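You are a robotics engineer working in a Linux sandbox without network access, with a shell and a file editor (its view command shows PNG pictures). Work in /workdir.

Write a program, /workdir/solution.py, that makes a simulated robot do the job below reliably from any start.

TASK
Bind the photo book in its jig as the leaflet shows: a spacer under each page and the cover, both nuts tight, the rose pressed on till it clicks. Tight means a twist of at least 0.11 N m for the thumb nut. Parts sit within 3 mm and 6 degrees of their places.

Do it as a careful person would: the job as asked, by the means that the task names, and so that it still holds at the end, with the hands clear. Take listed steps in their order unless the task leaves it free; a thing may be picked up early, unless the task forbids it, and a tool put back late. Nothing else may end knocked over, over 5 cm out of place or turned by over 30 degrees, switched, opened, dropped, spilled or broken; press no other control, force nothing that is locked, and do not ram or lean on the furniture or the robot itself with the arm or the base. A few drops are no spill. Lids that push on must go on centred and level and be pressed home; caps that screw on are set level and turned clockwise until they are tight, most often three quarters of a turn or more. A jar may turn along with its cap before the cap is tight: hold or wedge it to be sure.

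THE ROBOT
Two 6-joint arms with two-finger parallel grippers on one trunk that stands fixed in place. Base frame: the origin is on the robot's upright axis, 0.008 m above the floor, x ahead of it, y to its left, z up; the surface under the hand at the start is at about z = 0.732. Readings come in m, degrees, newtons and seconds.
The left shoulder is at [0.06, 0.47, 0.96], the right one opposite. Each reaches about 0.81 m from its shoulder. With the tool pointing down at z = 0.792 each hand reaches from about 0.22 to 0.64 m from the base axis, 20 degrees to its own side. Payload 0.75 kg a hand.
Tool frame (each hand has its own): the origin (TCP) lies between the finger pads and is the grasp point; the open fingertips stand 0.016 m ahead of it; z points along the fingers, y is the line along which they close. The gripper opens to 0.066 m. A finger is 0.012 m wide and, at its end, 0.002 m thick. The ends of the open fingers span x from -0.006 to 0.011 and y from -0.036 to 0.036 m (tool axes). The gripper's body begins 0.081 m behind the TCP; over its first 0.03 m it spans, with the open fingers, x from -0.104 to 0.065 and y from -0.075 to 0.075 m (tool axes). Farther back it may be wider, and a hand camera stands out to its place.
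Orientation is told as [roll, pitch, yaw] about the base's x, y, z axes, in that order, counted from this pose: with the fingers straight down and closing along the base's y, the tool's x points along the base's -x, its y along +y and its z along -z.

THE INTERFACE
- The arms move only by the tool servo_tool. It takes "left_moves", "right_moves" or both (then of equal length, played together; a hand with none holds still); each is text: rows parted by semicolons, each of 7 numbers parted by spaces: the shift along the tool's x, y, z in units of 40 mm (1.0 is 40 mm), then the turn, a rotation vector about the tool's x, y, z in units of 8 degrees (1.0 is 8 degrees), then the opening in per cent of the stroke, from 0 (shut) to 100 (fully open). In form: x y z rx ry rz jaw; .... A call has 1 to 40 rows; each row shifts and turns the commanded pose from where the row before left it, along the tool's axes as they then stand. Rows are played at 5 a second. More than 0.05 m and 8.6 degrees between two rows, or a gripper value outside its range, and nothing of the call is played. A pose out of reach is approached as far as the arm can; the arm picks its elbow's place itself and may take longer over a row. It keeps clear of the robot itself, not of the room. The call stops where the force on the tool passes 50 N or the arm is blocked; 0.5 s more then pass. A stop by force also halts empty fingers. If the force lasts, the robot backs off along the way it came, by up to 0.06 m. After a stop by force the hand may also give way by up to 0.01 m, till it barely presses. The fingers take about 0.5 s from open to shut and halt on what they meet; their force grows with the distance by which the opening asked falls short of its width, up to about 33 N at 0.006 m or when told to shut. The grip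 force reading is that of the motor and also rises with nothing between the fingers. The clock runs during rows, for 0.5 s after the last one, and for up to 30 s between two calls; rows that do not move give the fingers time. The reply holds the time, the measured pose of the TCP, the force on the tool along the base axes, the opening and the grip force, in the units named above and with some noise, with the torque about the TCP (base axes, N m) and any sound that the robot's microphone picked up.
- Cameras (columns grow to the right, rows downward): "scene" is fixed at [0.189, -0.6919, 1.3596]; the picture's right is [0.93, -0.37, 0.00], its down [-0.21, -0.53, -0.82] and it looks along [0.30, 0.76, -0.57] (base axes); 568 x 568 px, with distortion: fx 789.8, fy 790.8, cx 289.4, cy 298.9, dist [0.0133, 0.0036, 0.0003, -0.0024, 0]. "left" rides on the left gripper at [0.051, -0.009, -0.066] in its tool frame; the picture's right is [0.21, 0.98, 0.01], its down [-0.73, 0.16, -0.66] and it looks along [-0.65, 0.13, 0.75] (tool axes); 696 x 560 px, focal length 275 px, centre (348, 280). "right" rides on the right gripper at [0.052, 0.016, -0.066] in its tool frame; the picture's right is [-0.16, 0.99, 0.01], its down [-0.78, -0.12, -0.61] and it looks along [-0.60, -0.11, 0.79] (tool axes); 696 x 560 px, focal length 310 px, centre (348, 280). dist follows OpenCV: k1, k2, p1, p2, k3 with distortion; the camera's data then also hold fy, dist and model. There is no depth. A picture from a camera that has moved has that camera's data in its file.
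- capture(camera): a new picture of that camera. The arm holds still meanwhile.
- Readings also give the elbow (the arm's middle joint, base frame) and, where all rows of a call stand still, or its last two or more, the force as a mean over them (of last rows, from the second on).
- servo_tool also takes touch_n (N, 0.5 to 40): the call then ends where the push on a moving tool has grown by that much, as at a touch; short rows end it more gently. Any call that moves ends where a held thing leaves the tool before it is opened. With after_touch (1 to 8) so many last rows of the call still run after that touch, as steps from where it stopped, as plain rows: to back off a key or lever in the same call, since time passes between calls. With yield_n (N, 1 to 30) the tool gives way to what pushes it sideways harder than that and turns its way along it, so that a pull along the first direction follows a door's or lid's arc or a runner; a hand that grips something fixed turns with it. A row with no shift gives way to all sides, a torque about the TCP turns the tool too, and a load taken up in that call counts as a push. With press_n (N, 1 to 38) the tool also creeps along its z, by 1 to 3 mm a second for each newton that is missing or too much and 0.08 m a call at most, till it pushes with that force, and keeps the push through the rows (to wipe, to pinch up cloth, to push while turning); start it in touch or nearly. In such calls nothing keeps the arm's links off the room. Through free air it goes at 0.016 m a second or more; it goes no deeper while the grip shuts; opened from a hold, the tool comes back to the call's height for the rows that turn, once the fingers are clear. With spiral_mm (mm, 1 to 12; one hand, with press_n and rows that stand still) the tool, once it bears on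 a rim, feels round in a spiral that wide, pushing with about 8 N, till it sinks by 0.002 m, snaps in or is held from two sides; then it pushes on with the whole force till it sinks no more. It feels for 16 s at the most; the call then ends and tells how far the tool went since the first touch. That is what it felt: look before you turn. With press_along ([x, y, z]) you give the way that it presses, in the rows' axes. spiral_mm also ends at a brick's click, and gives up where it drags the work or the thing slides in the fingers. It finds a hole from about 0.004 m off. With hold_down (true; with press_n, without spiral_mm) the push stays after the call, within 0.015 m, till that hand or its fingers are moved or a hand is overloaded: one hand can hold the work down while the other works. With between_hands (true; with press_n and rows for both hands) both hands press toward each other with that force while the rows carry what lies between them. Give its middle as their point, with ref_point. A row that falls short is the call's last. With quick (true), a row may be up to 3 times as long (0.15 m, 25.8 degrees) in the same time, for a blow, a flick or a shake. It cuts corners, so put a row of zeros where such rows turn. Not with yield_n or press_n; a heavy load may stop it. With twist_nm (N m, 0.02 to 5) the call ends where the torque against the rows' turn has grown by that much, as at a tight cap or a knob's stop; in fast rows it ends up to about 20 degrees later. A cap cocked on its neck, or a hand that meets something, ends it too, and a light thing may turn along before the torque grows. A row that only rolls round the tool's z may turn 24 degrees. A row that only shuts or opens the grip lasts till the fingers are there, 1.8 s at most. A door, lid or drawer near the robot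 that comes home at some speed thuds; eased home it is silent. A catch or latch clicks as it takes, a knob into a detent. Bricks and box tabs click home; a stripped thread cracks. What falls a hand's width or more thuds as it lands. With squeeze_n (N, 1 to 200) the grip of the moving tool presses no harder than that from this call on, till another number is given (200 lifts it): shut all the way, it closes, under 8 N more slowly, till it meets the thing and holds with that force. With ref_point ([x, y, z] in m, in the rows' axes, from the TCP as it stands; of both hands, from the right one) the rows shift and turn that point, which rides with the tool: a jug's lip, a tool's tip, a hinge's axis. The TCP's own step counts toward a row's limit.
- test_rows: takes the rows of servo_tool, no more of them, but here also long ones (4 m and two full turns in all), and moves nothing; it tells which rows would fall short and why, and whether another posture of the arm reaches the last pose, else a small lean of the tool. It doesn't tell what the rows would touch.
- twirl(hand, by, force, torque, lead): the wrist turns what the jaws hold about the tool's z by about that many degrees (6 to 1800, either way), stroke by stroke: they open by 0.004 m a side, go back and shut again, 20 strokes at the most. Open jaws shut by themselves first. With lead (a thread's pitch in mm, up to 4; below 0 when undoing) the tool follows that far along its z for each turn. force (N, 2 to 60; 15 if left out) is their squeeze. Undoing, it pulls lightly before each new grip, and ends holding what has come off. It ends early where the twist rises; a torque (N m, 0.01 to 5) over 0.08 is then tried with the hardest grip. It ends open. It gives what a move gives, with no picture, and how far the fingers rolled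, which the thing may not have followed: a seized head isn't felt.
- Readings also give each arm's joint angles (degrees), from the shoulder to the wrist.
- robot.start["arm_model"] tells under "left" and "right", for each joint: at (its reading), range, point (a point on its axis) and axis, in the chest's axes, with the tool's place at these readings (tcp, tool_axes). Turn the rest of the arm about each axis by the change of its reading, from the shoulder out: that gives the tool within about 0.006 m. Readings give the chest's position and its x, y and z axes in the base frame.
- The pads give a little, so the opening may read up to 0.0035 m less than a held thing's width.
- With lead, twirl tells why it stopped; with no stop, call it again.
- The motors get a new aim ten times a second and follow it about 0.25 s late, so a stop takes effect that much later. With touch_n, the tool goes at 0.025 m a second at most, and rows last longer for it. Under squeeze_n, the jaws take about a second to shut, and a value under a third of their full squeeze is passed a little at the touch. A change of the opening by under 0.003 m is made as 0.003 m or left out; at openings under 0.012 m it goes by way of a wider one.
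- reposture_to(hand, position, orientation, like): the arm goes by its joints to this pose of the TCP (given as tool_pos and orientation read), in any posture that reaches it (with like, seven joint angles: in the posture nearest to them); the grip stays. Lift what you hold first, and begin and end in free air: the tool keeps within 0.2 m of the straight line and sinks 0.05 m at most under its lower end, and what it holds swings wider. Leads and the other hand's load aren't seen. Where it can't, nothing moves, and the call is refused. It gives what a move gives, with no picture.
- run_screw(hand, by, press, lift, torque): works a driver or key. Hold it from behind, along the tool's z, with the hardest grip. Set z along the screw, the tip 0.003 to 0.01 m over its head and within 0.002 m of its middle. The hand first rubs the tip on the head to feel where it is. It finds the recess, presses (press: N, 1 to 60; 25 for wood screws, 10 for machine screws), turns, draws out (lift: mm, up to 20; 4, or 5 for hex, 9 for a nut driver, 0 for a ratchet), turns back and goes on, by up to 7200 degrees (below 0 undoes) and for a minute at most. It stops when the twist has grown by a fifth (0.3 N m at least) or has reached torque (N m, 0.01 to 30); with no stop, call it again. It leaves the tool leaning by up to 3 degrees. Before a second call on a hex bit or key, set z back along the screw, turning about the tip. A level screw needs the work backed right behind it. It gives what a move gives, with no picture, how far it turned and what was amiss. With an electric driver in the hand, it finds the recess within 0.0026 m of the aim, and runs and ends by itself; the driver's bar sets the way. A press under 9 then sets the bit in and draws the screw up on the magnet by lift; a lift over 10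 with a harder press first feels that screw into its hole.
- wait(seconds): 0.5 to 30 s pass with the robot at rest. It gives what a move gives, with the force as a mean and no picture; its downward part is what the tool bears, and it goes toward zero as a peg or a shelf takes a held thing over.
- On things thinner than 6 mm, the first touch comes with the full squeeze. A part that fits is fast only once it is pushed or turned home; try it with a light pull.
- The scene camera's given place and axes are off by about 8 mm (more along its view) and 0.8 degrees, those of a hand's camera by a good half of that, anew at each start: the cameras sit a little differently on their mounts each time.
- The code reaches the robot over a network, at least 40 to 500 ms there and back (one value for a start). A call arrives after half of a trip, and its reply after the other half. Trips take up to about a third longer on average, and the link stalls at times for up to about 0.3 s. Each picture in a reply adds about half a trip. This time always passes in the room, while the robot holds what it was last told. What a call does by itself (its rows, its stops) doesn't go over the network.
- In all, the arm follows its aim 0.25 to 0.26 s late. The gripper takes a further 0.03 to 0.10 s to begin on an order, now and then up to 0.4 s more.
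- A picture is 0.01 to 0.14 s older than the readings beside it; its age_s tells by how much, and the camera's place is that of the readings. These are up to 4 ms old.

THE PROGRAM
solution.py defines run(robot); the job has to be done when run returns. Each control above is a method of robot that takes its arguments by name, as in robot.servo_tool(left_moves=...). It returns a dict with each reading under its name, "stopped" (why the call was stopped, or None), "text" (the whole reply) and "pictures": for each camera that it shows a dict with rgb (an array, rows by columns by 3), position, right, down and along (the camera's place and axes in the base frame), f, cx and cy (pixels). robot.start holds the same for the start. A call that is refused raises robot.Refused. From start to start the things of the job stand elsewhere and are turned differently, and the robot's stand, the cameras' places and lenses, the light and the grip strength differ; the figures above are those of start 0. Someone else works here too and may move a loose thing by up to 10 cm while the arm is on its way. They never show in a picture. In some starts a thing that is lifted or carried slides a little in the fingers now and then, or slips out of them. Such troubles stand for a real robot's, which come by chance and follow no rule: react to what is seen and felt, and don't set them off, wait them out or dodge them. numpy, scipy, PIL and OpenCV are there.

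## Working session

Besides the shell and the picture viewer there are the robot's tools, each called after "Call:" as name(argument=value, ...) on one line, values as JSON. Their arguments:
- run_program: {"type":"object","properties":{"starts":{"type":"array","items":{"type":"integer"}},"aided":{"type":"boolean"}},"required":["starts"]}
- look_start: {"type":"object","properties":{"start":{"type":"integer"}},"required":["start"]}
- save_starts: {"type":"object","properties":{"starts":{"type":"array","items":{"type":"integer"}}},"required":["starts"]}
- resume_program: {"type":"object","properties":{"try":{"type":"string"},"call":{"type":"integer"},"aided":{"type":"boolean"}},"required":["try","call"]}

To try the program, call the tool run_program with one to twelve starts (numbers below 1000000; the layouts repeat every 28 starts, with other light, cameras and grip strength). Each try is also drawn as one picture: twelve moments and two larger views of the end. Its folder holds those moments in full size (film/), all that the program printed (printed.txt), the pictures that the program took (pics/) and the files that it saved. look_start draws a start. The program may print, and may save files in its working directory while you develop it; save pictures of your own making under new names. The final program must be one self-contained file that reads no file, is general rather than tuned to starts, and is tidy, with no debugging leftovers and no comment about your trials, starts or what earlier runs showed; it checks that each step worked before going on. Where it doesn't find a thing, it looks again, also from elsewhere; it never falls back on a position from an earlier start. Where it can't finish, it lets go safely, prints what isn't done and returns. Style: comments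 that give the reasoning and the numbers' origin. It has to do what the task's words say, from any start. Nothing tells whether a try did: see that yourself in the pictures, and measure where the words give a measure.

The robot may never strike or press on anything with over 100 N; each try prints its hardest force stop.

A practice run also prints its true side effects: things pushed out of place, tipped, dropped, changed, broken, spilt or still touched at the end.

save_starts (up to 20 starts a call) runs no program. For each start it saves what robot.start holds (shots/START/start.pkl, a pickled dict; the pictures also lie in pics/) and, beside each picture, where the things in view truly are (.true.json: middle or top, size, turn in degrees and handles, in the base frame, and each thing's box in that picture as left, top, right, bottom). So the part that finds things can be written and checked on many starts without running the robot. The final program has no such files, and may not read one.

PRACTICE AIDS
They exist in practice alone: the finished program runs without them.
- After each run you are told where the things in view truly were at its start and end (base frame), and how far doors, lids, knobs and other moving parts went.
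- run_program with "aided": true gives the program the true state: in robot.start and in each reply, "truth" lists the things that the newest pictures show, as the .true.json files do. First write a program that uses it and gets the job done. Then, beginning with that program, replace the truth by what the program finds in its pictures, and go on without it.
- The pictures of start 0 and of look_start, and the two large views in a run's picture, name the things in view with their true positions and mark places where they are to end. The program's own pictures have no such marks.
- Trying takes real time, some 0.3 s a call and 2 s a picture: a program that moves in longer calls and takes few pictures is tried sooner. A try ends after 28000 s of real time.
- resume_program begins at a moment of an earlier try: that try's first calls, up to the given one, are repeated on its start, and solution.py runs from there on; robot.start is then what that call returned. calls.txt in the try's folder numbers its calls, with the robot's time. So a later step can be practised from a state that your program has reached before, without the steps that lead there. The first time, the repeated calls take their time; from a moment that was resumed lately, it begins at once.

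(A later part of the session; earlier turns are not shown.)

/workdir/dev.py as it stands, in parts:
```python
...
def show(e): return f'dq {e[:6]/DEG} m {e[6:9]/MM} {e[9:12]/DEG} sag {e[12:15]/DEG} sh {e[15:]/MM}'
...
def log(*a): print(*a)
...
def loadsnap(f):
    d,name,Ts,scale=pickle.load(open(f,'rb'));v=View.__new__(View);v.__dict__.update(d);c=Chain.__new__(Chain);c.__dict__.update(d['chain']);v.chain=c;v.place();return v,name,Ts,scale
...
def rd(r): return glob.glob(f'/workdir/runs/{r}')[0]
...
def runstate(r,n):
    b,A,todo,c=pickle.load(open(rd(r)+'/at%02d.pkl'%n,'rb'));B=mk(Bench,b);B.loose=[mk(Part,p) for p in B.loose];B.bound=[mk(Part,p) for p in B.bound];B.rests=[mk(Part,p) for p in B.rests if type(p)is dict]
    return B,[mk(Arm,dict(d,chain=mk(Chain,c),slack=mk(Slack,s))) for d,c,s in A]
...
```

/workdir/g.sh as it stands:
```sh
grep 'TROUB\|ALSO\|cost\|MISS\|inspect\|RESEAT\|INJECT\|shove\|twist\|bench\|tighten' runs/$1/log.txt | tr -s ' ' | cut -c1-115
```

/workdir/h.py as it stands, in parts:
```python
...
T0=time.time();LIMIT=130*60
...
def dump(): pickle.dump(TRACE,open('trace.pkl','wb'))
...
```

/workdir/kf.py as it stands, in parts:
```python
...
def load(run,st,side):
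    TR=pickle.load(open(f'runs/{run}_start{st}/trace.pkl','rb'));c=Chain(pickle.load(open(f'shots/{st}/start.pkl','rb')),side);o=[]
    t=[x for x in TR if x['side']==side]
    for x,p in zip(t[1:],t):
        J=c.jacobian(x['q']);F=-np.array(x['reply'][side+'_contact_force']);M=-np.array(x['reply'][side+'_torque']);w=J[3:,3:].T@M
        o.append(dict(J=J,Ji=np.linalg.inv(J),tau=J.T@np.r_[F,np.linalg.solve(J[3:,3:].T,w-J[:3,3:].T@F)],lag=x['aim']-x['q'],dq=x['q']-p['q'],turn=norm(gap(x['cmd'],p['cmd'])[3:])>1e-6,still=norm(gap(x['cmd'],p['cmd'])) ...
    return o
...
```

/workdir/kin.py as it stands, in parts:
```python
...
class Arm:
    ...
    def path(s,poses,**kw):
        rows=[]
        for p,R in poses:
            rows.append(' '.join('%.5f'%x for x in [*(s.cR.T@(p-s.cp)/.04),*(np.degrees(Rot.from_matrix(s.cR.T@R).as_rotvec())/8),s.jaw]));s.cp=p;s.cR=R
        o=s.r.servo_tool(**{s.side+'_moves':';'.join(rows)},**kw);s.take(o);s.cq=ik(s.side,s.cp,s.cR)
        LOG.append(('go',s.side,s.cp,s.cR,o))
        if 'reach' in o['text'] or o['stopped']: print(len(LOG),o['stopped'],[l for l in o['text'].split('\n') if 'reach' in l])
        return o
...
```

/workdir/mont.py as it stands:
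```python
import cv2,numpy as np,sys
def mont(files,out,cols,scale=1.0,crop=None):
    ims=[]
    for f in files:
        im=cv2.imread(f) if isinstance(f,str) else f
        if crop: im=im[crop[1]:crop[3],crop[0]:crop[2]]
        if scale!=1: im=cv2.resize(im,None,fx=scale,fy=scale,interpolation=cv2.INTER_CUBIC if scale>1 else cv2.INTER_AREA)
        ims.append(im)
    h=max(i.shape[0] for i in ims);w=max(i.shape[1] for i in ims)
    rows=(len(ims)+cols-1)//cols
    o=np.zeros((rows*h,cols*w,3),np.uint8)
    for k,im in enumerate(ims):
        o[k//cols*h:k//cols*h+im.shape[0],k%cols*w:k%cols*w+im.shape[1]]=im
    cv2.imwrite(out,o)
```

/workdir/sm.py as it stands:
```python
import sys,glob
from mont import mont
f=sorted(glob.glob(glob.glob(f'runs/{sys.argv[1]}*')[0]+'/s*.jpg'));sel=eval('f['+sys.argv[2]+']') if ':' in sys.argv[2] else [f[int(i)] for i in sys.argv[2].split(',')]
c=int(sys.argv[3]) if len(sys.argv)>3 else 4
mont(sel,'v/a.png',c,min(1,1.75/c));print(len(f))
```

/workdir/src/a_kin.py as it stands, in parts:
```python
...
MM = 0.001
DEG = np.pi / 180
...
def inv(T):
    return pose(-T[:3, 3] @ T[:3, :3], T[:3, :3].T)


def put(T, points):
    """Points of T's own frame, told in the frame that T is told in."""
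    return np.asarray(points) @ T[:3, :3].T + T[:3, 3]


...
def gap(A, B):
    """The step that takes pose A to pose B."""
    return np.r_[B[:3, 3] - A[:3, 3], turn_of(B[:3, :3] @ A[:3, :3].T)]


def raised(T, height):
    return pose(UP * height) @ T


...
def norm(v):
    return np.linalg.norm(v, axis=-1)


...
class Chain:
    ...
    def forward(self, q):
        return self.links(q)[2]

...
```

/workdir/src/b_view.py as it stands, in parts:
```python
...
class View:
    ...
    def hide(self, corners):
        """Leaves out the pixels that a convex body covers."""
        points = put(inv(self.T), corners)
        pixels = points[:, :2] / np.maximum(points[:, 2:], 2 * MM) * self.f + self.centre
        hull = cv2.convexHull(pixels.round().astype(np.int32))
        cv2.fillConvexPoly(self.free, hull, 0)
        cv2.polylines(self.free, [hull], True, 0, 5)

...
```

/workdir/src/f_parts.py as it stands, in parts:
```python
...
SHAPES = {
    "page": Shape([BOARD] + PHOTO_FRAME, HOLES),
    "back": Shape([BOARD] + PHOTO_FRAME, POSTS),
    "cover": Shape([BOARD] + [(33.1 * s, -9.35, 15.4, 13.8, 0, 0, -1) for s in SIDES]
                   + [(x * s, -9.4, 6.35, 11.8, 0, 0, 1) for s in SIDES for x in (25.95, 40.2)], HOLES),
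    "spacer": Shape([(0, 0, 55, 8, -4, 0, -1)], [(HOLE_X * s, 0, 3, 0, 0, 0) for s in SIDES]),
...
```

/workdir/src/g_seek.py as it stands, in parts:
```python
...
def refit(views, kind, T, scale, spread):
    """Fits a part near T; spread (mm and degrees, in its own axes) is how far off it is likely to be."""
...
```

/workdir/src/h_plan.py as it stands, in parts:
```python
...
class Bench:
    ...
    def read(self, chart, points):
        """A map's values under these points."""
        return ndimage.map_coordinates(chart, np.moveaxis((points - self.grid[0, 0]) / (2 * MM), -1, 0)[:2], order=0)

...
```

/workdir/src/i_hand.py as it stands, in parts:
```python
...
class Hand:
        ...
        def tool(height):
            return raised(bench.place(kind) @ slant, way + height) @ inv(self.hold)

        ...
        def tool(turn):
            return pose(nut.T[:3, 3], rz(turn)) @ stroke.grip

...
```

```bash
cd /workdir && cat > t26.py <<'E'
from dev import *
import re
# apparent book jumps in look_over_posts pictures against posture
rows=[]
for r in sorted(glob.glob('runs/03[46]_*')+glob.glob('runs/040_*')):
    L=open(r+'/log.txt').read().split('\n')
    for i,l in enumerate(L):
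        if ' cost ' in l and 'STOP' not in l and 'shove' not in l and 'RESEAT' not in l:
            for m in L[i+1:i+4]:
                g=re.match(r' *(\d+) +book \[(.*)\] q(.*)',m)
                if g:
                    d=np.array(g[2].split(),float);f=r+'/s%03d.pkl'%int(g[1])
                    if os.path.exists(f):
                        s=pickle.load(open(f,'rb'));rows.append((r[5:],l.split()[2],s[0]['q']/DEG,d,float(g[3]),s[0]['chain']['errors'][:6]/DEG))
                    break
pickle.dump(rows,open('rows.pkl','wb'))
for x in sorted(rows,key=lambda x:x[2][2])[:48]: print(x[0],x[1][0],x[2].round().astype(int),x[3][[0,1,5]].round(1),x[4],x[5].round(1))
print([ (x[0],x[2].round(),x[3][[0,1,5]]) for x in rows if norm(x[3][:2])>4 and x[2][2]>30 and x[4]>.7])
E
python t26.py | tr -s ' '
```

```text
040_start137 r [ 31 70 21 30 73 110] [-0.1 0.5 0.1] 0.77 [-0.4 0.1 0.1 1.7 -0.7 4.3]
034_start18 l [ -38 66 24 -16 83 -116] [1.1 3.6 0.5] 0.84 [-0.1 0.3 -0.3 -1.6 -2.3 -3.3]
040_start137 r [ 31 68 24 30 71 110] [-0. 0.7 0.1] 0.89 [-0.4 0.1 0.1 1.7 -0.7 4.3]
036_start53 r [ 31 67 25 25 74 113] [-0.4 0.4 0. ] 0.85 [-0.4 0.3 0.3 1.9 -0.7 3.5]
034_start18 l [ -38 66 25 -16 82 -116] [0.9 2.7 0.4] 0.83 [-0.1 0.3 -0.3 -1.6 -2.3 -3.3]
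040_start137 r [ 31 67 25 25 74 112] [-0.1 0.1 0. ] 0.84 [-0.4 0.1 0.1 1.7 -0.7 4.3]
036_start53 l [ -33 68 25 -31 69 -114] [-0.6 -0.2 -0. ] 0.88 [ 0.1 0.4 0.2 0. 0.2 -1.9]
034_start18 l [ -38 65 25 -16 82 -115] [0.9 2.6 0.4] 0.91 [-0.1 0.3 -0.3 -1.6 -2.3 -3.3]
034_start44 r [ 35 69 25 27 70 111] [-0.4 0. 0.2] 0.88 [-0.9 0.1 -0.4 5.3 1.2 1.1]
040_start128 r [ 36 69 25 27 70 112] [-0.9 0.2 0.4] 0.9 [-0.9 0.2 -0.5 5.3 1.1 1.1]
036_start52 l [ -39 67 25 -26 63 -126] [ 0.6 -0.3 -0.1] 0.92 [ 0.5 -0.3 -0.2 -1.4 1. -0.7]
034_start22 r [ 40 66 25 26 76 124] [ 0.3 0.7 -0.2] 0.85 [ 2.1 -0.1 -0.5 -4.7 -1.2 -1.9]
040_start137 r [ 31 65 27 21 76 113] [-0.2 -0.1 0. ] 0.88 [-0.4 0.1 0.1 1.7 -0.7 4.3]
040_start132 l [ -44 65 27 -18 75 -126] [-0.4 -0.2 0. ] 0.89 [-1.1 -0. 0.1 2.8 0.5 -2.3]
040_start139 r [ 41 65 27 13 74 129] [-0.3 -0.1 0. ] 0.91 [-0.8 -0.3 -0.2 2.3 0.9 -0.4]
036_start53 r [ 30 67 27 30 71 108] [ 0.2 0.1 -0. ] 0.87 [-0.4 0.3 0.3 1.9 -0.7 3.5]
034_start20 l [ -44 65 27 -18 75 -126] [ 0.2 0.2 -0. ] 0.93 [-1.1 0.2 -0.2 2.7 0.5 -2.6]
036_start52 l [ -39 67 27 -26 62 -126] [ 0.6 -0.2 0. ] 0.94 [ 0.5 -0.3 -0.2 -1.4 1. -0.7]
040_start128 l [ -37 64 27 -20 71 -133] [ -3.6 -11.4 -1. ] 0.85 [-0.8 0. -0.3 4.6 3.9 1.6]
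040_start132 l [ -44 65 28 -18 75 -127] [ 0.1 -0.5 0. ] 0.9 [-1.1 -0. 0.1 2.8 0.5 -2.3]
040_start132 l [ -44 64 28 -18 74 -127] [ 0.1 -0.3 -0. ] 0.81 [-1.1 -0. 0.1 2.8 0.5 -2.3]
040_start128 l [ -37 64 28 -19 71 -133] [ -3.2 -12. -1.8] 0.87 [-0.8 0. -0.3 4.6 3.9 1.6]
040_start120 r [ 34 66 28 29 70 116] [-0.2 0. 0. ] 0.91 [ 0.5 0.8 -0. -2.2 -0.6 1. ]
036_start54 l [ -28 67 28 -31 67 -111] [-0.3 -0.3 -0. ] 0.94 [-0.1 0.8 -0.5 -0.6 -0.6 -4.4]
036_start53 r [ 30 66 29 30 70 108] [0.2 0.5 0.2] 0.93 [-0.4 0.3 0.3 1.9 -0.7 3.5]
040_start128 l [ -36 64 29 -20 71 -130] [ -2.8 -10.1 -0.9] 0.9 [-0.8 0. -0.3 4.6 3.9 1.6]
034_start20 l [ -44 64 29 -18 74 -126] [-0.2 0.4 -0.1] 0.9 [-1.1 0.2 -0.2 2.7 0.5 -2.6]
040_start128 l [ -36 64 29 -20 71 -131] [ -3.7 -10.2 -1.1] 0.89 [-0.8 0. -0.3 4.6 3.9 1.6]
040_start139 l [ -38 65 29 -24 72 -121] [-0.4 -0.1 0. ] 0.88 [-0.9 -0.2 -0.3 3. 0.5 -2.4]
034_start44 r [ 34 68 29 33 66 106] [-0.3 0.4 0.3] 0.89 [-0.9 0.1 -0.4 5.3 1.2 1.1]
034_start18 r [ 42 63 30 14 72 141] [0. 0.5 0.1] 0.82 [-0.5 -0.3 -0.2 -0.7 0.7 -5.2]
040_start137 r [ 30 66 30 31 70 107] [ 0. 0.1 -0. ] 0.91 [-0.4 0.1 0.1 1.7 -0.7 4.3]
040_start120 r [ 32 67 30 35 68 111] [-0.2 -0.1 0. ] 0.92 [ 0.5 0.8 -0. -2.2 -0.6 1. ]
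040_start120 l [ -34 65 30 -27 69 -123] [-0.1 -0.5 -0. ] 0.88 [-0.6 0.4 -0. 1. -1.7 3.5]
034_start44 l [ -37 63 30 -20 70 -132] [ -2.7 -10.2 -1. ] 0.94 [-0.7 0. -0.5 4.5 3.8 1.2]
040_start137 r [ 30 65 30 31 70 107] [0.1 0.1 0. ] 0.88 [-0.4 0.1 0.1 1.7 -0.7 4.3]
034_start19 l [ -42 63 30 -13 79 -128] [ 0.2 -0.5 0.1] 0.96 [-1.3 -0.2 -0.3 1.9 -2.2 -2.6]
040_start134 r [ 40 64 30 30 70 121] [ 0.2 0.5 -0.2] 0.79 [ 2.1 -0. -0.7 -4.8 -1.2 -1.8]
040_start128 r [ 35 66 31 27 67 109] [-0.5 0.4 0.3] 0.94 [-0.9 0.2 -0.5 5.3 1.1 1.1]
040_start120 l [ -34 65 31 -26 68 -124] [-0.1 0. 0. ] 0.89 [-0.6 0.4 -0. 1. -1.7 3.5]
036_start53 r [ 30 65 31 31 69 108] [0.1 0.5 0.1] 0.84 [-0.4 0.3 0.3 1.9 -0.7 3.5]
034_start27 l [ -37 63 31 -24 71 -119] [-0.1 0.3 0. ] 0.94 [-1. -0.2 0. 3. 0.4 -2.4]
034_start18 r [ 42 62 31 15 71 140] [0.4 0.3 0.1] 0.86 [-0.5 -0.3 -0.2 -0.7 0.7 -5.2]
034_start30 r [ 40 63 32 25 67 121] [-0. -0.3 -0. ] 0.9 [ 0. -0.2 0.2 0.5 -0.4 1. ]
034_start30 r [ 40 63 32 24 67 121] [-0.1 -0.4 -0. ] 0.86 [ 0. -0.2 0.2 0.5 -0.4 1. ]
034_start30 r [ 40 63 32 24 67 122] [-0. -0.5 -0.1] 0.91 [ 0. -0.2 0.2 0.5 -0.4 1. ]
034_start44 l [ -36 62 32 -20 69 -131] [-2.3 -8. -0.8] 0.93 [-0.7 0. -0.5 4.5 3.8 1.2]
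034_start27 l [ -37 63 32 -24 70 -120] [-0. -0.3 -0.1] 0.94 [-1. -0.2 0. 3. 0.4 -2.4]
[('034_start44', array([ -36., 62., 32., -20., 69., -131.]), array([-2.34, -7.97, -0.8 ])), ('034_start44', array([ -36., 62., 33., -20., 69., -130.]), array([-2.53, -8.62, -0.9 ])), ('034_start44', array([ -36., 62., 34., -20., 68., -131.]), array([-1.7 , -6.71, -0.95]))]
```

```bash
cd /workdir && cat > t27.py <<'E'
from dev import *
for r,side in (('040_start128','left'),('034_start18','left'),('040_start132','left')):
  tr=pickle.load(open(rd(r)+'/trace.pkl','rb'));B,A=runstate(r,0);c=A[1].chain;print(r,show(c.errors));n=0
  for e in tr:
    if e['side']==side and e['n']>5 and (e['q'][2]<36*DEG or (n<2 and e['q'][2]<46*DEG and e['n']>15)):
        n+=1;R=e['reply'];print((e['q']/DEG).round(),'lag',((e['aim']-e['q'])/DEG).round(1),'cmd-read',(gap(c.forward(e['q']),e['cmd'])/U).round(1),'true-read',(gap(c.forward(e['q']),c.tool(e['q']))/U).round(1),np.round(R[side+'_contact_force']))
        if n>6: break
E
python t27.py | tr -s ' '
```

```text
040_start128 dq [-0.77 0.01 -0.33 4.55 3.9 1.58] m [ 3.02 -1.29 2.09] [-0.01 0.44 0.03] sag [-0.3 0.29 0.22] sh [-0.89 1.9 -5.15]
[ -35. 58. 43. -25. 60. -127.] lag [-0.2 0.3 -0.4 -0.3 0. 0.1] cmd-read [-1. -2.8 -0.8 -0.3 0.1 -0.2] true-read [-10.9 11.2 -10.6 5.4 -0.5 -4.5] [-22. 15. 0.]
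[ -35. 58. 44. -26. 58. -127.] lag [-0.3 -0.1 0.3 -0. -0.6 -0.1] cmd-read [-1.3 -2.8 0.1 -0.2 -0.2 0.1] true-read [-11.3 10.7 -10.6 5.3 -0.5 -4.7] [-20. 15. 3.]
[ -36. 64. 29. -20. 71. -130.] lag [-0.1 -0.7 1.4 -0.2 -0.9 0.2] cmd-read [-1.5 -0.9 0.2 -0.2 -0.1 -0. ] true-read [-8.7 13.2 -9.7 5.6 -0.6 -3.6] [-14. 10. 1.]
[ -37. 64. 28. -20. 71. -133.] lag [-0.2 -0.4 1. -0.2 -0.8 0.2] cmd-read [-1.4 -1.8 -0.9 -0.3 -0.1 -0.1] true-read [-8.3 13.3 -9.7 5.7 -0.7 -3.5] [-22. 17. 0.]
[ -39. 62. 35. -19. 66. -133.] lag [-0.1 -0.3 0.7 -0.6 -0.8 0.3] cmd-read [-1.4 -2.8 0.5 -0.7 -0.1 -0. ] true-read [-8.4 13.3 -9.1 5.6 -0.8 -3.9] [-21. 17. 2.]
[ -39. 62. 36. -19. 65. -132.] lag [-0. -0.4 1.3 -0.8 -1. 0.6] cmd-read [-1.7 -1.4 -1.2 -0.6 0.1 -0.1] true-read [-8.5 13.1 -9.2 5.6 -0.8 -4. ] [-11. 11. 3.]
[ -39. 63. 34. -18. 66. -133.] lag [-0.2 -0.6 1.3 -0.3 -0.9 0.2] cmd-read [-1.8 -1.4 -0.1 -0.3 -0.1 -0. ] true-read [-8.2 13.3 -9.1 5.6 -0.8 -3.9] [-22. 19. 1.]
034_start18 dq [-0.09 0.34 -0.35 -1.59 -2.31 -3.3 ] m [ 1.56 -1.44 6.17] [-0.38 0.31 -0.06] sag [-0.44 -0.26 0.79] sh [-0.32 0.22 2.37]
[-52. 39. 46. -2. 101. -32.] lag [-0.1 0. -0.2 -0.5 0.1 -0. ] cmd-read [-1.9 -1.5 0.5 -0.3 0.4 -0.1] true-read [ 0.5 -11. 3.2 -2.8 -0.5 3.2] [-14. 17. -6.]
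[ -38. 66. 25. -16. 82. -116.] lag [-0.2 -1.3 2.7 -0. -1.8 0. ] cmd-read [-1.2 -1.1 -0.5 -0.2 -0.3 0.3] true-read [ 3.3 -10. 6.8 -2.6 -0. 3.7] [-18. 14. 1.]
[-19. 63. 34. -19. 87. -84.] lag [ 0.1 -2.5 1.9 0.2 -1.1 0.2] cmd-read [ 2.5 0.8 15.3 -0.4 -1.6 0.2] true-read [ 6.9 -8.4 5.2 -1.7 -0.9 4. ] [ 33. -11. -4.]
[ -38. 66. 24. -16. 83. -116.] lag [-0. -2.2 4.7 -0.2 -2.8 0.5] cmd-read [-1.5 0.7 -1.4 -0.3 -0.2 0.3] true-read [ 3.2 -10. 6.8 -2.6 -0. 3.7] [-19. 15. -0.]
[ -38. 65. 26. -16. 82. -115.] lag [-0.2 -1. 2.3 -0.2 -1.3 0. ] cmd-read [-2.5 -0.9 -1.2 -0.1 0.1 0.2] true-read [ 3.3 -9.9 6.8 -2.6 -0. 3.7] [-20. 16. -0.]
[-48. 61. 35. 19. 76. -58.] lag [-0.1 -1.6 1.8 -0. -0.9 -0.1] cmd-read [-1.5 -1.1 7.2 -0.6 -0.4 -0.3] true-read [ 1. -11.2 3.6 -4.1 -0.7 2.4] [ 14. -14. 0.]
[ -43. 65. 24. -6. 80. -144.] lag [-0.1 -1.8 3.5 -0. -2.2 -0. ] cmd-read [-1.7 -0.4 0.4 -0.3 -0.3 0.2] true-read [ 2.2 -10.5 6.5 -3.2 -0.1 3.4] [-18. 16. 0.]
040_start132 dq [-1.09 -0. 0.08 2.85 0.47 -2.27] m [-0.73 -4.85 2.68] [ 0.04 -0.42 -0.03] sag [ 0.18 -0.6 0.01] sh [-0.55 -1.72 -0.05]
[ -44. 64. 28. -18. 74. -127.] lag [-0.1 -1. 2.3 -0.1 -1.4 0.6] cmd-read [-1.3 0.3 -1.7 -0.1 -0.2 -0.2] true-read [-4.6 -2.2 -3.7 2.4 -0.9 0.8] [-18. 18. 0.]
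[ -45. 58. 44. -19. 64. -125.] lag [-0.1 -0. 0.1 0.1 -0. 0.1] cmd-read [-1. -0.3 -0.5 0.1 -0. -0.2] true-read [-5.2 -2.2 -3.6 2.3 -0.8 0.3] [-17. 17. 2.]
[ -44. 65. 26. -18. 75. -126.] lag [-0.3 -1.8 3.7 0.3 -2.1 0.3] cmd-read [-2.1 0.4 -0.9 0.1 -0.5 0.1] true-read [-4.6 -2.2 -3.8 2.4 -0.8 0.8] [-16. 15. 0.]
[ -44. 64. 28. -18. 74. -127.] lag [-0.1 -0.9 2.1 -0.1 -1.3 0.5] cmd-read [-1.7 -0.4 -1.3 -0.2 -0.2 -0.2] true-read [-4.6 -2.2 -3.7 2.4 -0.9 0.8] [-18. 18. 1.]
[-52. 61. 35. 15. 73. -60.] lag [-0.1 -0.5 1.2 0.4 -1. -0. ] cmd-read [-0.5 -0.3 -1. 0. -0.4 -0.4] true-read [-2.7 -3.2 1.8 1.3 -2. 0.9] [-16. 21. 0.]
[-52. 63. 36. 15. 71. -61.] lag [-0.1 -0.7 1.6 0.2 -1.1 -0.2] cmd-read [-1. 0.5 -1.4 -0.1 -0.2 -0.2] true-read [-2.8 -3.4 1.8 1.3 -2. 0.7] [-15. 20. 1.]
```

```bash
cd /workdir && cat > t28.py <<'E'
from dev import *
r='040_start128';side='left'
tr=pickle.load(open(rd(r)+'/trace.pkl','rb'))
print({(tuple(e['reply']['chest position']),str(e['reply']['chest axes'])) for e in tr})
for e in tr:
    if e['side']==side and e['q'][2]<29*DEG: print(e['reply']['text']);break
E
python t28.py | cut -c1-1500
```

```text
{((0.0001, -0.0001, 0.9601), '[[1.0, 0.0, 0.0001], [0.0, 1.0, 0.0], [-0.0001, 0.0, 1.0]]'), ((0.0001, -0.0002, 0.9601), '[[1.0, 0.0, 0.0], [0.0, 1.0, 0.0001], [0.0, -0.0001, 1.0]]'), ((-0.0, -0.0001, 0.9601), '[[1.0, 0.0, 0.0001], [0.0, 1.0, 0.0], [-0.0001, 0.0, 1.0]]'), ((0.0001, -0.0001, 0.9601), '[[1.0, 0.0, 0.0], [0.0, 1.0, 0.0], [0.0, 0.0, 1.0]]'), ((0.0001, -0.0002, 0.9601), '[[1.0, 0.0, -0.0001], [0.0, 1.0, 0.0001], [0.0001, -0.0001, 1.0]]')}
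t: 413.3
left_tool_pos: [0.55, 0.0334, 0.8458]
left_orientation: [1.3, 25.8, 98.6]
left_contact_force: [-13.5, 9.9, 1.1]
left_torque: [-0.11, 0.01, 0.04]
left_opening: 0.0659
left_grip_force: 0.0
left_joint angles: [36.0, 63.8, 0.0, 28.8, 20.2, 70.7, 130.4]
left_elbow: [0.299, 0.296, 1.039]
right_tool_pos: [0.3005, -0.4639, 0.9961]
right_orientation: [-4.6, -2.2, 3.2]
right_contact_force: [8.7, 2.2, 2.9]
right_torque: [-0.1, 0.05, 0.01]
right_opening: 0.0659
right_grip_force: 0.2
right_joint angles: [5.2, -22.5, 0.0, 125.0, -4.8, 75.6, 3.2]
right_elbow: [0.001, -0.4752, 1.26]
left joints allow a turn about the tool's z of: [300.0, -40.0]
chest position: [0.0001, -0.0001, 0.9601]
chest axes: [[1.0, 0.0, 0.0], [0.0, 1.0, 0.0], [0.0, 0.0, 1.0]]
```

```bash
cd /workdir && grep -E 'MISSED \[ ?-?[0-9.]+\]' runs/03[3-6]_*/log.txt runs/040*/log.txt | tr -s ' ' | cut -c6- | tr '\n' ';' | sed 's/\/log.txt//g; s/MISSED//g'; echo; cat > t29.py <<'E'
from dev import *
r='040_start128';B,A=runstate(r,10)
v,name,Ts,s=loadsnap(rd(r)+'/s226.pkl');T0=Ts[0]
for n in (231,233,235):
    v,name,Ts,s=loadsnap(rd(r)+'/s%03d.pkl'%n);nut=loadsnap(rd(r)+'/s%03d.pkl'%(n-1))[2][0]
    v.hide(put(nut,SHAPES['nut'].rows[:,:3]*B.mm));hole=np.array([36,20,0])*B.mm
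    print(n,'nut above hole',(nut[:3,3]-put(T0,hole))/MM)
    for h in (0,3,6,9,12):
        f=refit([v],'cover',raised(T0,h*MM),s,[1.5,1.5,1,1.5,1.5,1]);print('  ',h,'q%.2f'%f.quality,(put(f.T,hole)-put(T0,hole))/MM,gap(T0,f.T)[3:]/DEG)
E
python t29.py; cat src/c_fit.py
```

```text
033_start1:237  [0.31];033_start10:160  [-0.66];033_start36:162  [0.36];033_start40:109  [-0.52];033_start40:113  [-0.84];033_start40:208  [1.12];034_start18:298  [0.63];034_start18:302  [0.12];034_start19:135  [-0.02];034_start30:100  [0.21];034_start30:104  [0.74];034_start44:289  [0.36];034_start44:350  [0.3];036_start51:147  [-1.05];036_start51:186  [0.38];036_start52:137  [0.09];036_start53:236  [-0.08];036_start53:240  [-0.09];036_start53:242  [-0.07];036_start53:312  [-0.39];036_start54:127  [0.23];040_start116:123  [-0.39];040_start116:128  [-0.33];040_start116:130  [-0.66];040_start128:234  [-0.3];040_start128:262  [0.02];040_start134:105  [0.92];040_start137:239  [0.17];040_start137:246  [-7.62];040_start137:250  [-7.06];040_start137:258  [-7.26];040_start137:262  [-7.07];040_start137:270  [-7.63];040_start137:274  [-7.24];040_start137:282  [-7.48];040_start137:286  [-6.91];040_start137:313  [-0.54];040_start137:317  [-0.34];040_start137:319  [-1.52];040_start137:323  [-0.02];040_start137:325  [-1.26];040_start137:384  [0.01];040_start137:388  [0.13];040_start137:390  [-0.51];040_start138:257  [-1.28];040_start138:299  [0.62];040_start138:303  [0.44];040_start138:305  [0.78];
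231 nut above hole [-0.21 -0.43 25.86]
   0 q0.56 [0.44 1.01 0.31] [-0.16  0.04  0.18]
   3 q0.57 [0.64 0.78 1.52] [ 0.81 -0.93 -0.16]
   6 q0.56 [ 0.06  1.09 -1.86] [-0.36  1.85  0.16]
   9 q0.56 [ 0.05  1.31 -1.44] [-1.21  1.13  0.62]
   12 q0.52 [-0.22  1.8  -3.93] [-4.24  4.13  1.41]
233 nut above hole [-0.56  1.   21.45]
   0 q0.52 [-0.8   1.18  2.33] [-1.3   0.47  0.19]
   3 q0.55 [-0.53  0.89  3.83] [-0.41 -0.68 -0.18]
   6 q0.54 [-0.4   0.79  4.68] [ 0.38 -1.5  -0.34]
   9 q0.55 [-0.57  0.9   4.22] [-0.06 -1.42 -0.18]
   12 q0.47 [-0.1  -0.01  7.32] [ 2.8  -3.99 -1.45]
235 nut above hole [-0.06  0.77 24.46]
   0 q0.44 [-1.71  0.64 -0.69] [-0.41  5.56 -0.18]
   3 q0.52 [-0.38  0.85  5.28] [-1.34  0.67  0.61]
   6 q0.55 [-0.07  0.55  6.94] [-0.48 -0.57  0.22]
   9 q0.54 [0.13 0.51 7.93] [ 0.15 -1.45  0.18]
   12 q0.49 [-0.22  0.81  5.75] [-2.62  1.21  0.62]
# ------------------------------------------------------------- shapes and edge fitting

class Shape:
    """The edges of a part: upright boxes and cylinders, given in mm.

    A box is (x, y, half length, half width, bottom, top, shade), a cylinder is
    (x, y, radius, bottom, top, shade). Where bottom equals top it is only an outline.
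    Shade is 1 for what is lighter than its surroundings, -1 for darker, 0 for either.
    """

    def __init__(self, boxes=(), cylinders=()):
        self.boxes, self.cylinders = list(boxes), list(cylinders)
        rows = []                       # point, tangent, outward, shade, > 0 on top and < 0 at the bottom
        for x, y, a, b, bottom, top, shade in boxes:
            for out, reach, half in (((1, 0), a, b), ((-1, 0), a, b), ((0, 1), b, a), ((0, -1), b, a)):
                for t in np.linspace(1 - half, half - 1, int(4 + half / 2.5)):
                    for z in {bottom, top}:
                        rows.append([x + out[0] * reach - out[1] * t, y + out[1] * reach + out[0] * t, z,
                                     -out[1], out[0], 0, *out, 0, shade, 2 * z - bottom - top])
        for x, y, r, bottom, top, shade in cylinders:
            for a in np.linspace(0, 2 * np.pi, int(12 + 2.5 * r), endpoint=False):
                c, s = np.cos(a), np.sin(a)
                for z in {bottom, top}:
                    rows.append([x + r * c, y + r * s, z, -s, c, 0, c, s, 0, shade, 2 * z - bottom - top])
        self.rows = np.array(rows, float)

    def edges(self, eye):
        """The rows that can be seen from eye (mm, in the part's frame)."""
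        low = self.rows[:, 2].min()
        if eye[2] < low / 2:            # a spacer on its edge, or a nut on its side, looks the same from below
            rows = self.edges([eye[0], eye[1], low - eye[2]])
            rows[:, 2] = low - rows[:, 2]
            return rows
        facing = np.sum((eye - self.rows[:, :3]) * self.rows[:, 6:9], 1) > 0
        rows = self.rows.copy()
        rows[facing & (rows[:, 10] > 0), 9] = 0         # beyond this edge lies the part's own side
        grazing = eye[2] < 0.2 * norm(eye) and rows[facing, 10].any()      # then a flat print shows nothing
        rows = [rows[facing & (rows[:, 10] != 0) if grazing else facing | (rows[:, 10] >= 0)]]
        for x, y, r, bottom, top, shade in self.cylinders:
            away = np.hypot(eye[0] - x, eye[1] - y)
            if top > bottom and away > 1.5 * r:
                for a in np.arctan2(eye[1] - y, eye[0] - x) + np.array([1, -1]) * np.arccos(r / away):
                    c, s = np.cos(a), np.sin(a)
                    rows.append([[x + r * c, y + r * s, z, 0, 0, 1, c, s, 0, shade, 0]
                                 for z in np.arange(bottom + 0.5, top, 2)])
        return np.vstack(rows)

    def distance(self, points):
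        """How far points (mm) are from the part; for one in it or under it, below 0."""
        solids = ([(x, y, a, b, 0, top) for x, y, a, b, _, top, _ in self.boxes]
                  + [(x, y, 0, 0, r, top) for x, y, r, _, top, _ in self.cylinders])
        found = []
        for x, y, a, b, r, top in solids:
            d = abs(points[..., :2] - [x, y]) - [a, b]
            beside, above = norm(np.maximum(d, 0)) + np.minimum(d.max(-1), 0) - r, points[..., 2] - top
            found.append(np.where(above > 0, np.hypot(np.maximum(beside, 0), above), beside))
        return np.min(found, 0)


def find_edges(view, shape, T, scale, reach):
    """Seeks the picture's edge across each edge point of the shape, up to reach (m) away.

    Gives the points, their normals in the picture, where along these the edges lie (px),
    how far that is from the shape (px), and how clear each edge is (0 to 1).
    """
    rows = shape.edges(put(inv(T), view.T[:3, 3]) / (MM * scale))
    at, ahead, out = (view.pixels(put(T, (rows[:, :3] + d) * MM * scale))
                      for d in (0, rows[:, 3:6] / 10, rows[:, 6:9] / 10))
    seen = view.sees(at)
    rows, at, tangent, out = rows[seen], at[seen], (ahead - at)[seen], (out - at)[seen]
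    if len(rows) == 0:
        return None
    tangent /= norm(tangent)[:, None] + 1e-9
    normal = tangent[:, ::-1] * [1, -1]
    normal *= np.where(np.sum(normal * out, 1) < 0, -1, 1)[:, None]
    span = max(1.5, reach * view.f / norm(view.T[:3, 3] - T[:3, 3]))
    steps = np.arange(-int(2 * span) - 3, int(2 * span) + 4) / 2
    line = at[:, None] + steps[:, None] * normal[:, None]
    profile = sum(sample(view.rgb, line + k * tangent[:, None]).astype(float) for k in (-1.5, -0.5, 0.5, 1.5)) / 4
    slope = profile[:, 2:] - profile[:, :-2]
    steep = norm(slope) / np.sqrt(3)
    # An edge between two dark things counts for more than the same step between light ones.
    strength = steep / np.sqrt((profile[:, 1:-1].mean(-1) + 15) / 128)
    shade = rows[:, 9:10] * (reach > 0.8 * MM)      # it only guides the search, since glare can reverse it
    peak = ((steep[:, 1:-1] >= steep[:, 2:]) & (steep[:, 1:-1] > steep[:, :-2])
            & (slope[:, 1:-1].sum(-1) * shade <= 0) & view.sees(line)[:, 2:-2])
    merit = peak * np.minimum(strength[:, 1:-1], 25) * np.exp(-(steps[2:-2] / span) ** 2)
    i, k = np.arange(len(rows)), merit.argmax(1) + 1
    a, b, c = steep[i, k - 1], steep[i, k], steep[i, k + 1]
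    off = steps[k + 1] + np.clip((a - c) / np.minimum(a - 2 * b + c, -1e-6) / 4, -0.25, 0.25)
    clear = np.clip((strength[i, k] - 2) / 5, 0, 1) * peak[i, k - 1]        # the grain is 1 to 2 levels
    return rows[:, :3] * MM, normal, np.sum(normal * at, 1) + off, off, clear


class Fit:
    """A shape's pose, refined until its edges lie on those of the pictures.

    spread tells how far the pose may be from its first guess, along and about the part's own
    axes, and in scale. matched is the share of the edge points in view that found an edge;
    quality is the same, but less if little of the shape is in view.
    """

    def __init__(self, views, shape, T, scale, spread, reaches=(4, 2.5, 1.5, 1, 0.7)):
        guess, first_scale = T, scale
        axes = np.eye(7)
        axes[:3, :3] = axes[3:6, 3:6] = T[:3, :3]
        prior = axes @ np.diag(1 / np.square(spread)) @ axes.T
        for reach in reaches:
            found = [(v, find_edges(v, shape, T, scale, reach * MM)) for v in views]
            for soften in (1, 0.5, 0.25):
                H, g = prior.copy(), prior @ np.r_[gap(guess, T), scale - first_scale]
                for view, edges in found:
                    if edges is None:
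                        continue
                    points, normal, target, _, clear = edges
                    arm = points @ T[:3, :3].T
                    p = put(inv(view.T), arm * scale + T[:3, 3])
                    flat = np.sum(normal * p[:, :2], 1) / p[:, 2]
                    miss = flat * view.f + normal @ view.centre - target
                    J = (np.c_[normal, -flat] * view.f / p[:, 2:]) @ view.T[:3, :3].T
                    J = np.c_[J, np.cross(arm * scale, J), np.sum(J * arm, 1)]
                    blur = np.maximum(0.5, soften * reach * MM * view.f / p[:, 2])
                    weight = clear / (1 + (miss / blur) ** 2) ** 2
                    H += (J.T * weight) @ J
                    g += (J.T * weight) @ miss
                step = -np.linalg.solve(H, g)
                T, scale = nudged(T, step), scale + step[6]
        self.T, self.scale = T, scale
        found = [find_edges(v, shape, T, scale, 0) for v in views]
        hits = np.concatenate([[0]] + [e[4] * np.exp(-(e[3] / 1.2) ** 4) for e in found if e is not None])
        self.seen = len(hits) / len(shape.rows) #DBG
        self.matched = hits.mean()
        self.quality = self.matched * min(1, len(hits) / len(shape.rows) / 0.3)
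```

```bash
cd /workdir && cat > t29.py <<'E'
from dev import *
import re
for r in sorted(glob.glob('runs/03[46]_*')+glob.glob('runs/040_*')):
    L=open(r+'/log.txt').read().split('\n');name=None
    for i,l in enumerate(L):
        if ' cost ' in l and 'RESEAT' not in l: name=l.split()[1]
        if 'MISSED' in l and name=='nut':
            n=int(l.split()[0]);v,nm,Ts,s=loadsnap(r+'/s%03d.pkl'%n)
            if nm!='hold': continue
            nut=Ts[0];mm=s*MM
            for k in range(n,0,-1):
                d=pickle.load(open(r+'/s%03d.pkl'%k,'rb'))
                if d[1]=='book' and len(d[2])==2: T0=d[2][0];break
            v.hide(put(nut,SHAPES['nut'].rows[:,:3]*mm))
            lift=nut[2,3]-T0[2,3]-15.9*mm-1.5*MM
            f0=refit([v],'cover',T0,s,[1.5,1.5,.4,.1,.1,1]);f1=refit([v],'cover',raised(T0,lift),s,[1.5,1.5,1,1.5,1.5,1])
            hole=put(inv(T0),nut[:3,3])*[1,1,0]
            print(r[5:],n,'lift %.1f q0 %.2f q1 %.2f up %.1f'%(lift/MM,f0.quality,f1.quality,(put(f1.T,hole)-put(T0,hole))[2]/MM))
E
python t29.py; ./g.sh 040_start137 | sed -n '/ nut /,$p' | head -32;  python sm.py 040_start137 238,239,244,245,288,289,290,294 4
```

```text
034_start19 135 lift 4.9 q0 0.94 q1 0.94 up 0.4
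034_start30 100 lift 7.4 q0 0.96 q1 0.96 up -0.1
034_start30 104 lift 5.2 q0 0.95 q1 0.94 up 0.2
034_start44 289 lift 8.5 q0 0.88 q1 0.88 up 0.9
036_start51 147 lift 6.0 q0 0.83 q1 0.83 up 0.1
036_start52 137 lift 6.4 q0 0.95 q1 0.92 up 0.6
036_start53 236 lift 13.4 q0 0.62 q1 0.40 up 12.1
036_start53 240 lift 13.4 q0 0.64 q1 0.27 up 12.7
036_start53 242 lift 11.5 q0 0.61 q1 0.38 up 16.1
036_start54 127 lift 4.8 q0 0.62 q1 0.59 up 4.3
040_start116 123 lift 9.1 q0 0.75 q1 0.68 up 8.6
040_start116 128 lift 6.4 q0 0.80 q1 0.81 up -0.1
040_start116 130 lift 13.7 q0 0.79 q1 0.72 up 8.0
040_start128 234 lift 7.3 q0 0.49 q1 0.55 up 7.3
040_start128 262 lift 4.3 q0 0.22 q1 0.23 up 4.3
040_start134 105 lift 12.4 q0 0.92 q1 0.92 up -0.2
040_start137 239 lift 3.6 q0 0.80 q1 0.83 up 1.7
040_start137 246 lift 10.5 q0 0.77 q1 0.81 up 5.4
040_start137 250 lift 10.9 q0 0.77 q1 0.79 up 5.9
040_start137 258 lift 10.5 q0 0.78 q1 0.79 up 5.5
040_start137 262 lift 10.6 q0 0.78 q1 0.79 up 5.6
040_start137 270 lift 10.7 q0 0.79 q1 0.80 up 5.6
040_start137 274 lift 10.6 q0 0.80 q1 0.79 up 5.7
040_start137 282 lift 10.8 q0 0.79 q1 0.80 up 5.7
040_start137 286 lift 10.5 q0 0.79 q1 0.80 up 5.6
040_start137 313 lift 4.7 q0 0.76 q1 0.77 up 1.9
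040_start137 317 lift 6.0 q0 0.79 q1 0.80 up 0.2
040_start137 319 lift 7.5 q0 0.81 q1 0.81 up -0.2
040_start137 323 lift 4.5 q0 0.76 q1 0.78 up 2.2
040_start137 325 lift 9.5 q0 0.80 q1 0.78 up 1.0
040_start138 257 lift 9.9 q0 0.88 q1 0.88 up -0.0
170 nut right cost 5.6 [ 349.72 -205.17 755.87] tilt 25 u 6 t 1299.7
182 inspect [-0.29 0.18 0.01 0.1 0.22 -0.03] q0.97 seat [ 0.37 -0.89 -0.04 0.1 0.22 -0.31]
182 tighten right tilt 30 span 85 t 1394.1
233 twist 0.111 proud -0.41
233 nut right cost 12.1 [ 649.77 -161.65 755.87] tilt 35 u -9 t 1777.1
239 MISSED [0.17]
246 MISSED [-7.62]
250 MISSED [-7.06]
258 MISSED [-7.26]
262 MISSED [-7.07]
270 MISSED [-7.63]
274 MISSED [-7.24]
282 MISSED [-7.48]
286 MISSED [-6.91]
288 TROUBLE mount the part did not go on
289 nut right cost 13.6 [ 651.19 -162.75 755.87] tilt 35 u -9 t 2069.1
294 inspect [-0.61 2.55 5.81 0.02 0.35 2.72] q0.94 seat [-2.07 1.54 5.75 0.02 0.35 2.85]
294 RESEAT cost 24.4
301 inspect [-0.13 -0.2 -0.26 0.29 -0.29 0.05] q0.92 seat [-5.96 -6.9 5.55 0.32 0.33 -1.29]
301 RESEAT cost 11.3
308 inspect [ 0.04 0.11 -0.74 0.48 -0.02 0.03] q0.93 seat [-0.94 -0.05 -0.62 0.41 0.62 0.03]
313 MISSED [-0.54]
317 MISSED [-0.34]
319 MISSED [-1.52]
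323 MISSED [-0.02]
325 MISSED [-1.26]
335 inspect [-0.25 -0.34 -0.15 0.24 0.48 -0.01] q0.98 seat [-0.9 -0.45 -0.22 0.24 0.48 0.05]
335 tighten left tilt 35 span 55 t 1250.2
374 twist 0.121 proud -0.47
374 rose right cost 5.6 [ 534.47 -116.04 759.81] tilt 25 u -4 t 2422.5
375 TROUBLE mount the part is no longer where it was
379 rose right cost 5.9 [ 597.45 -133.93 759.81] tilt 25 u -6 t 3021.3
401
```

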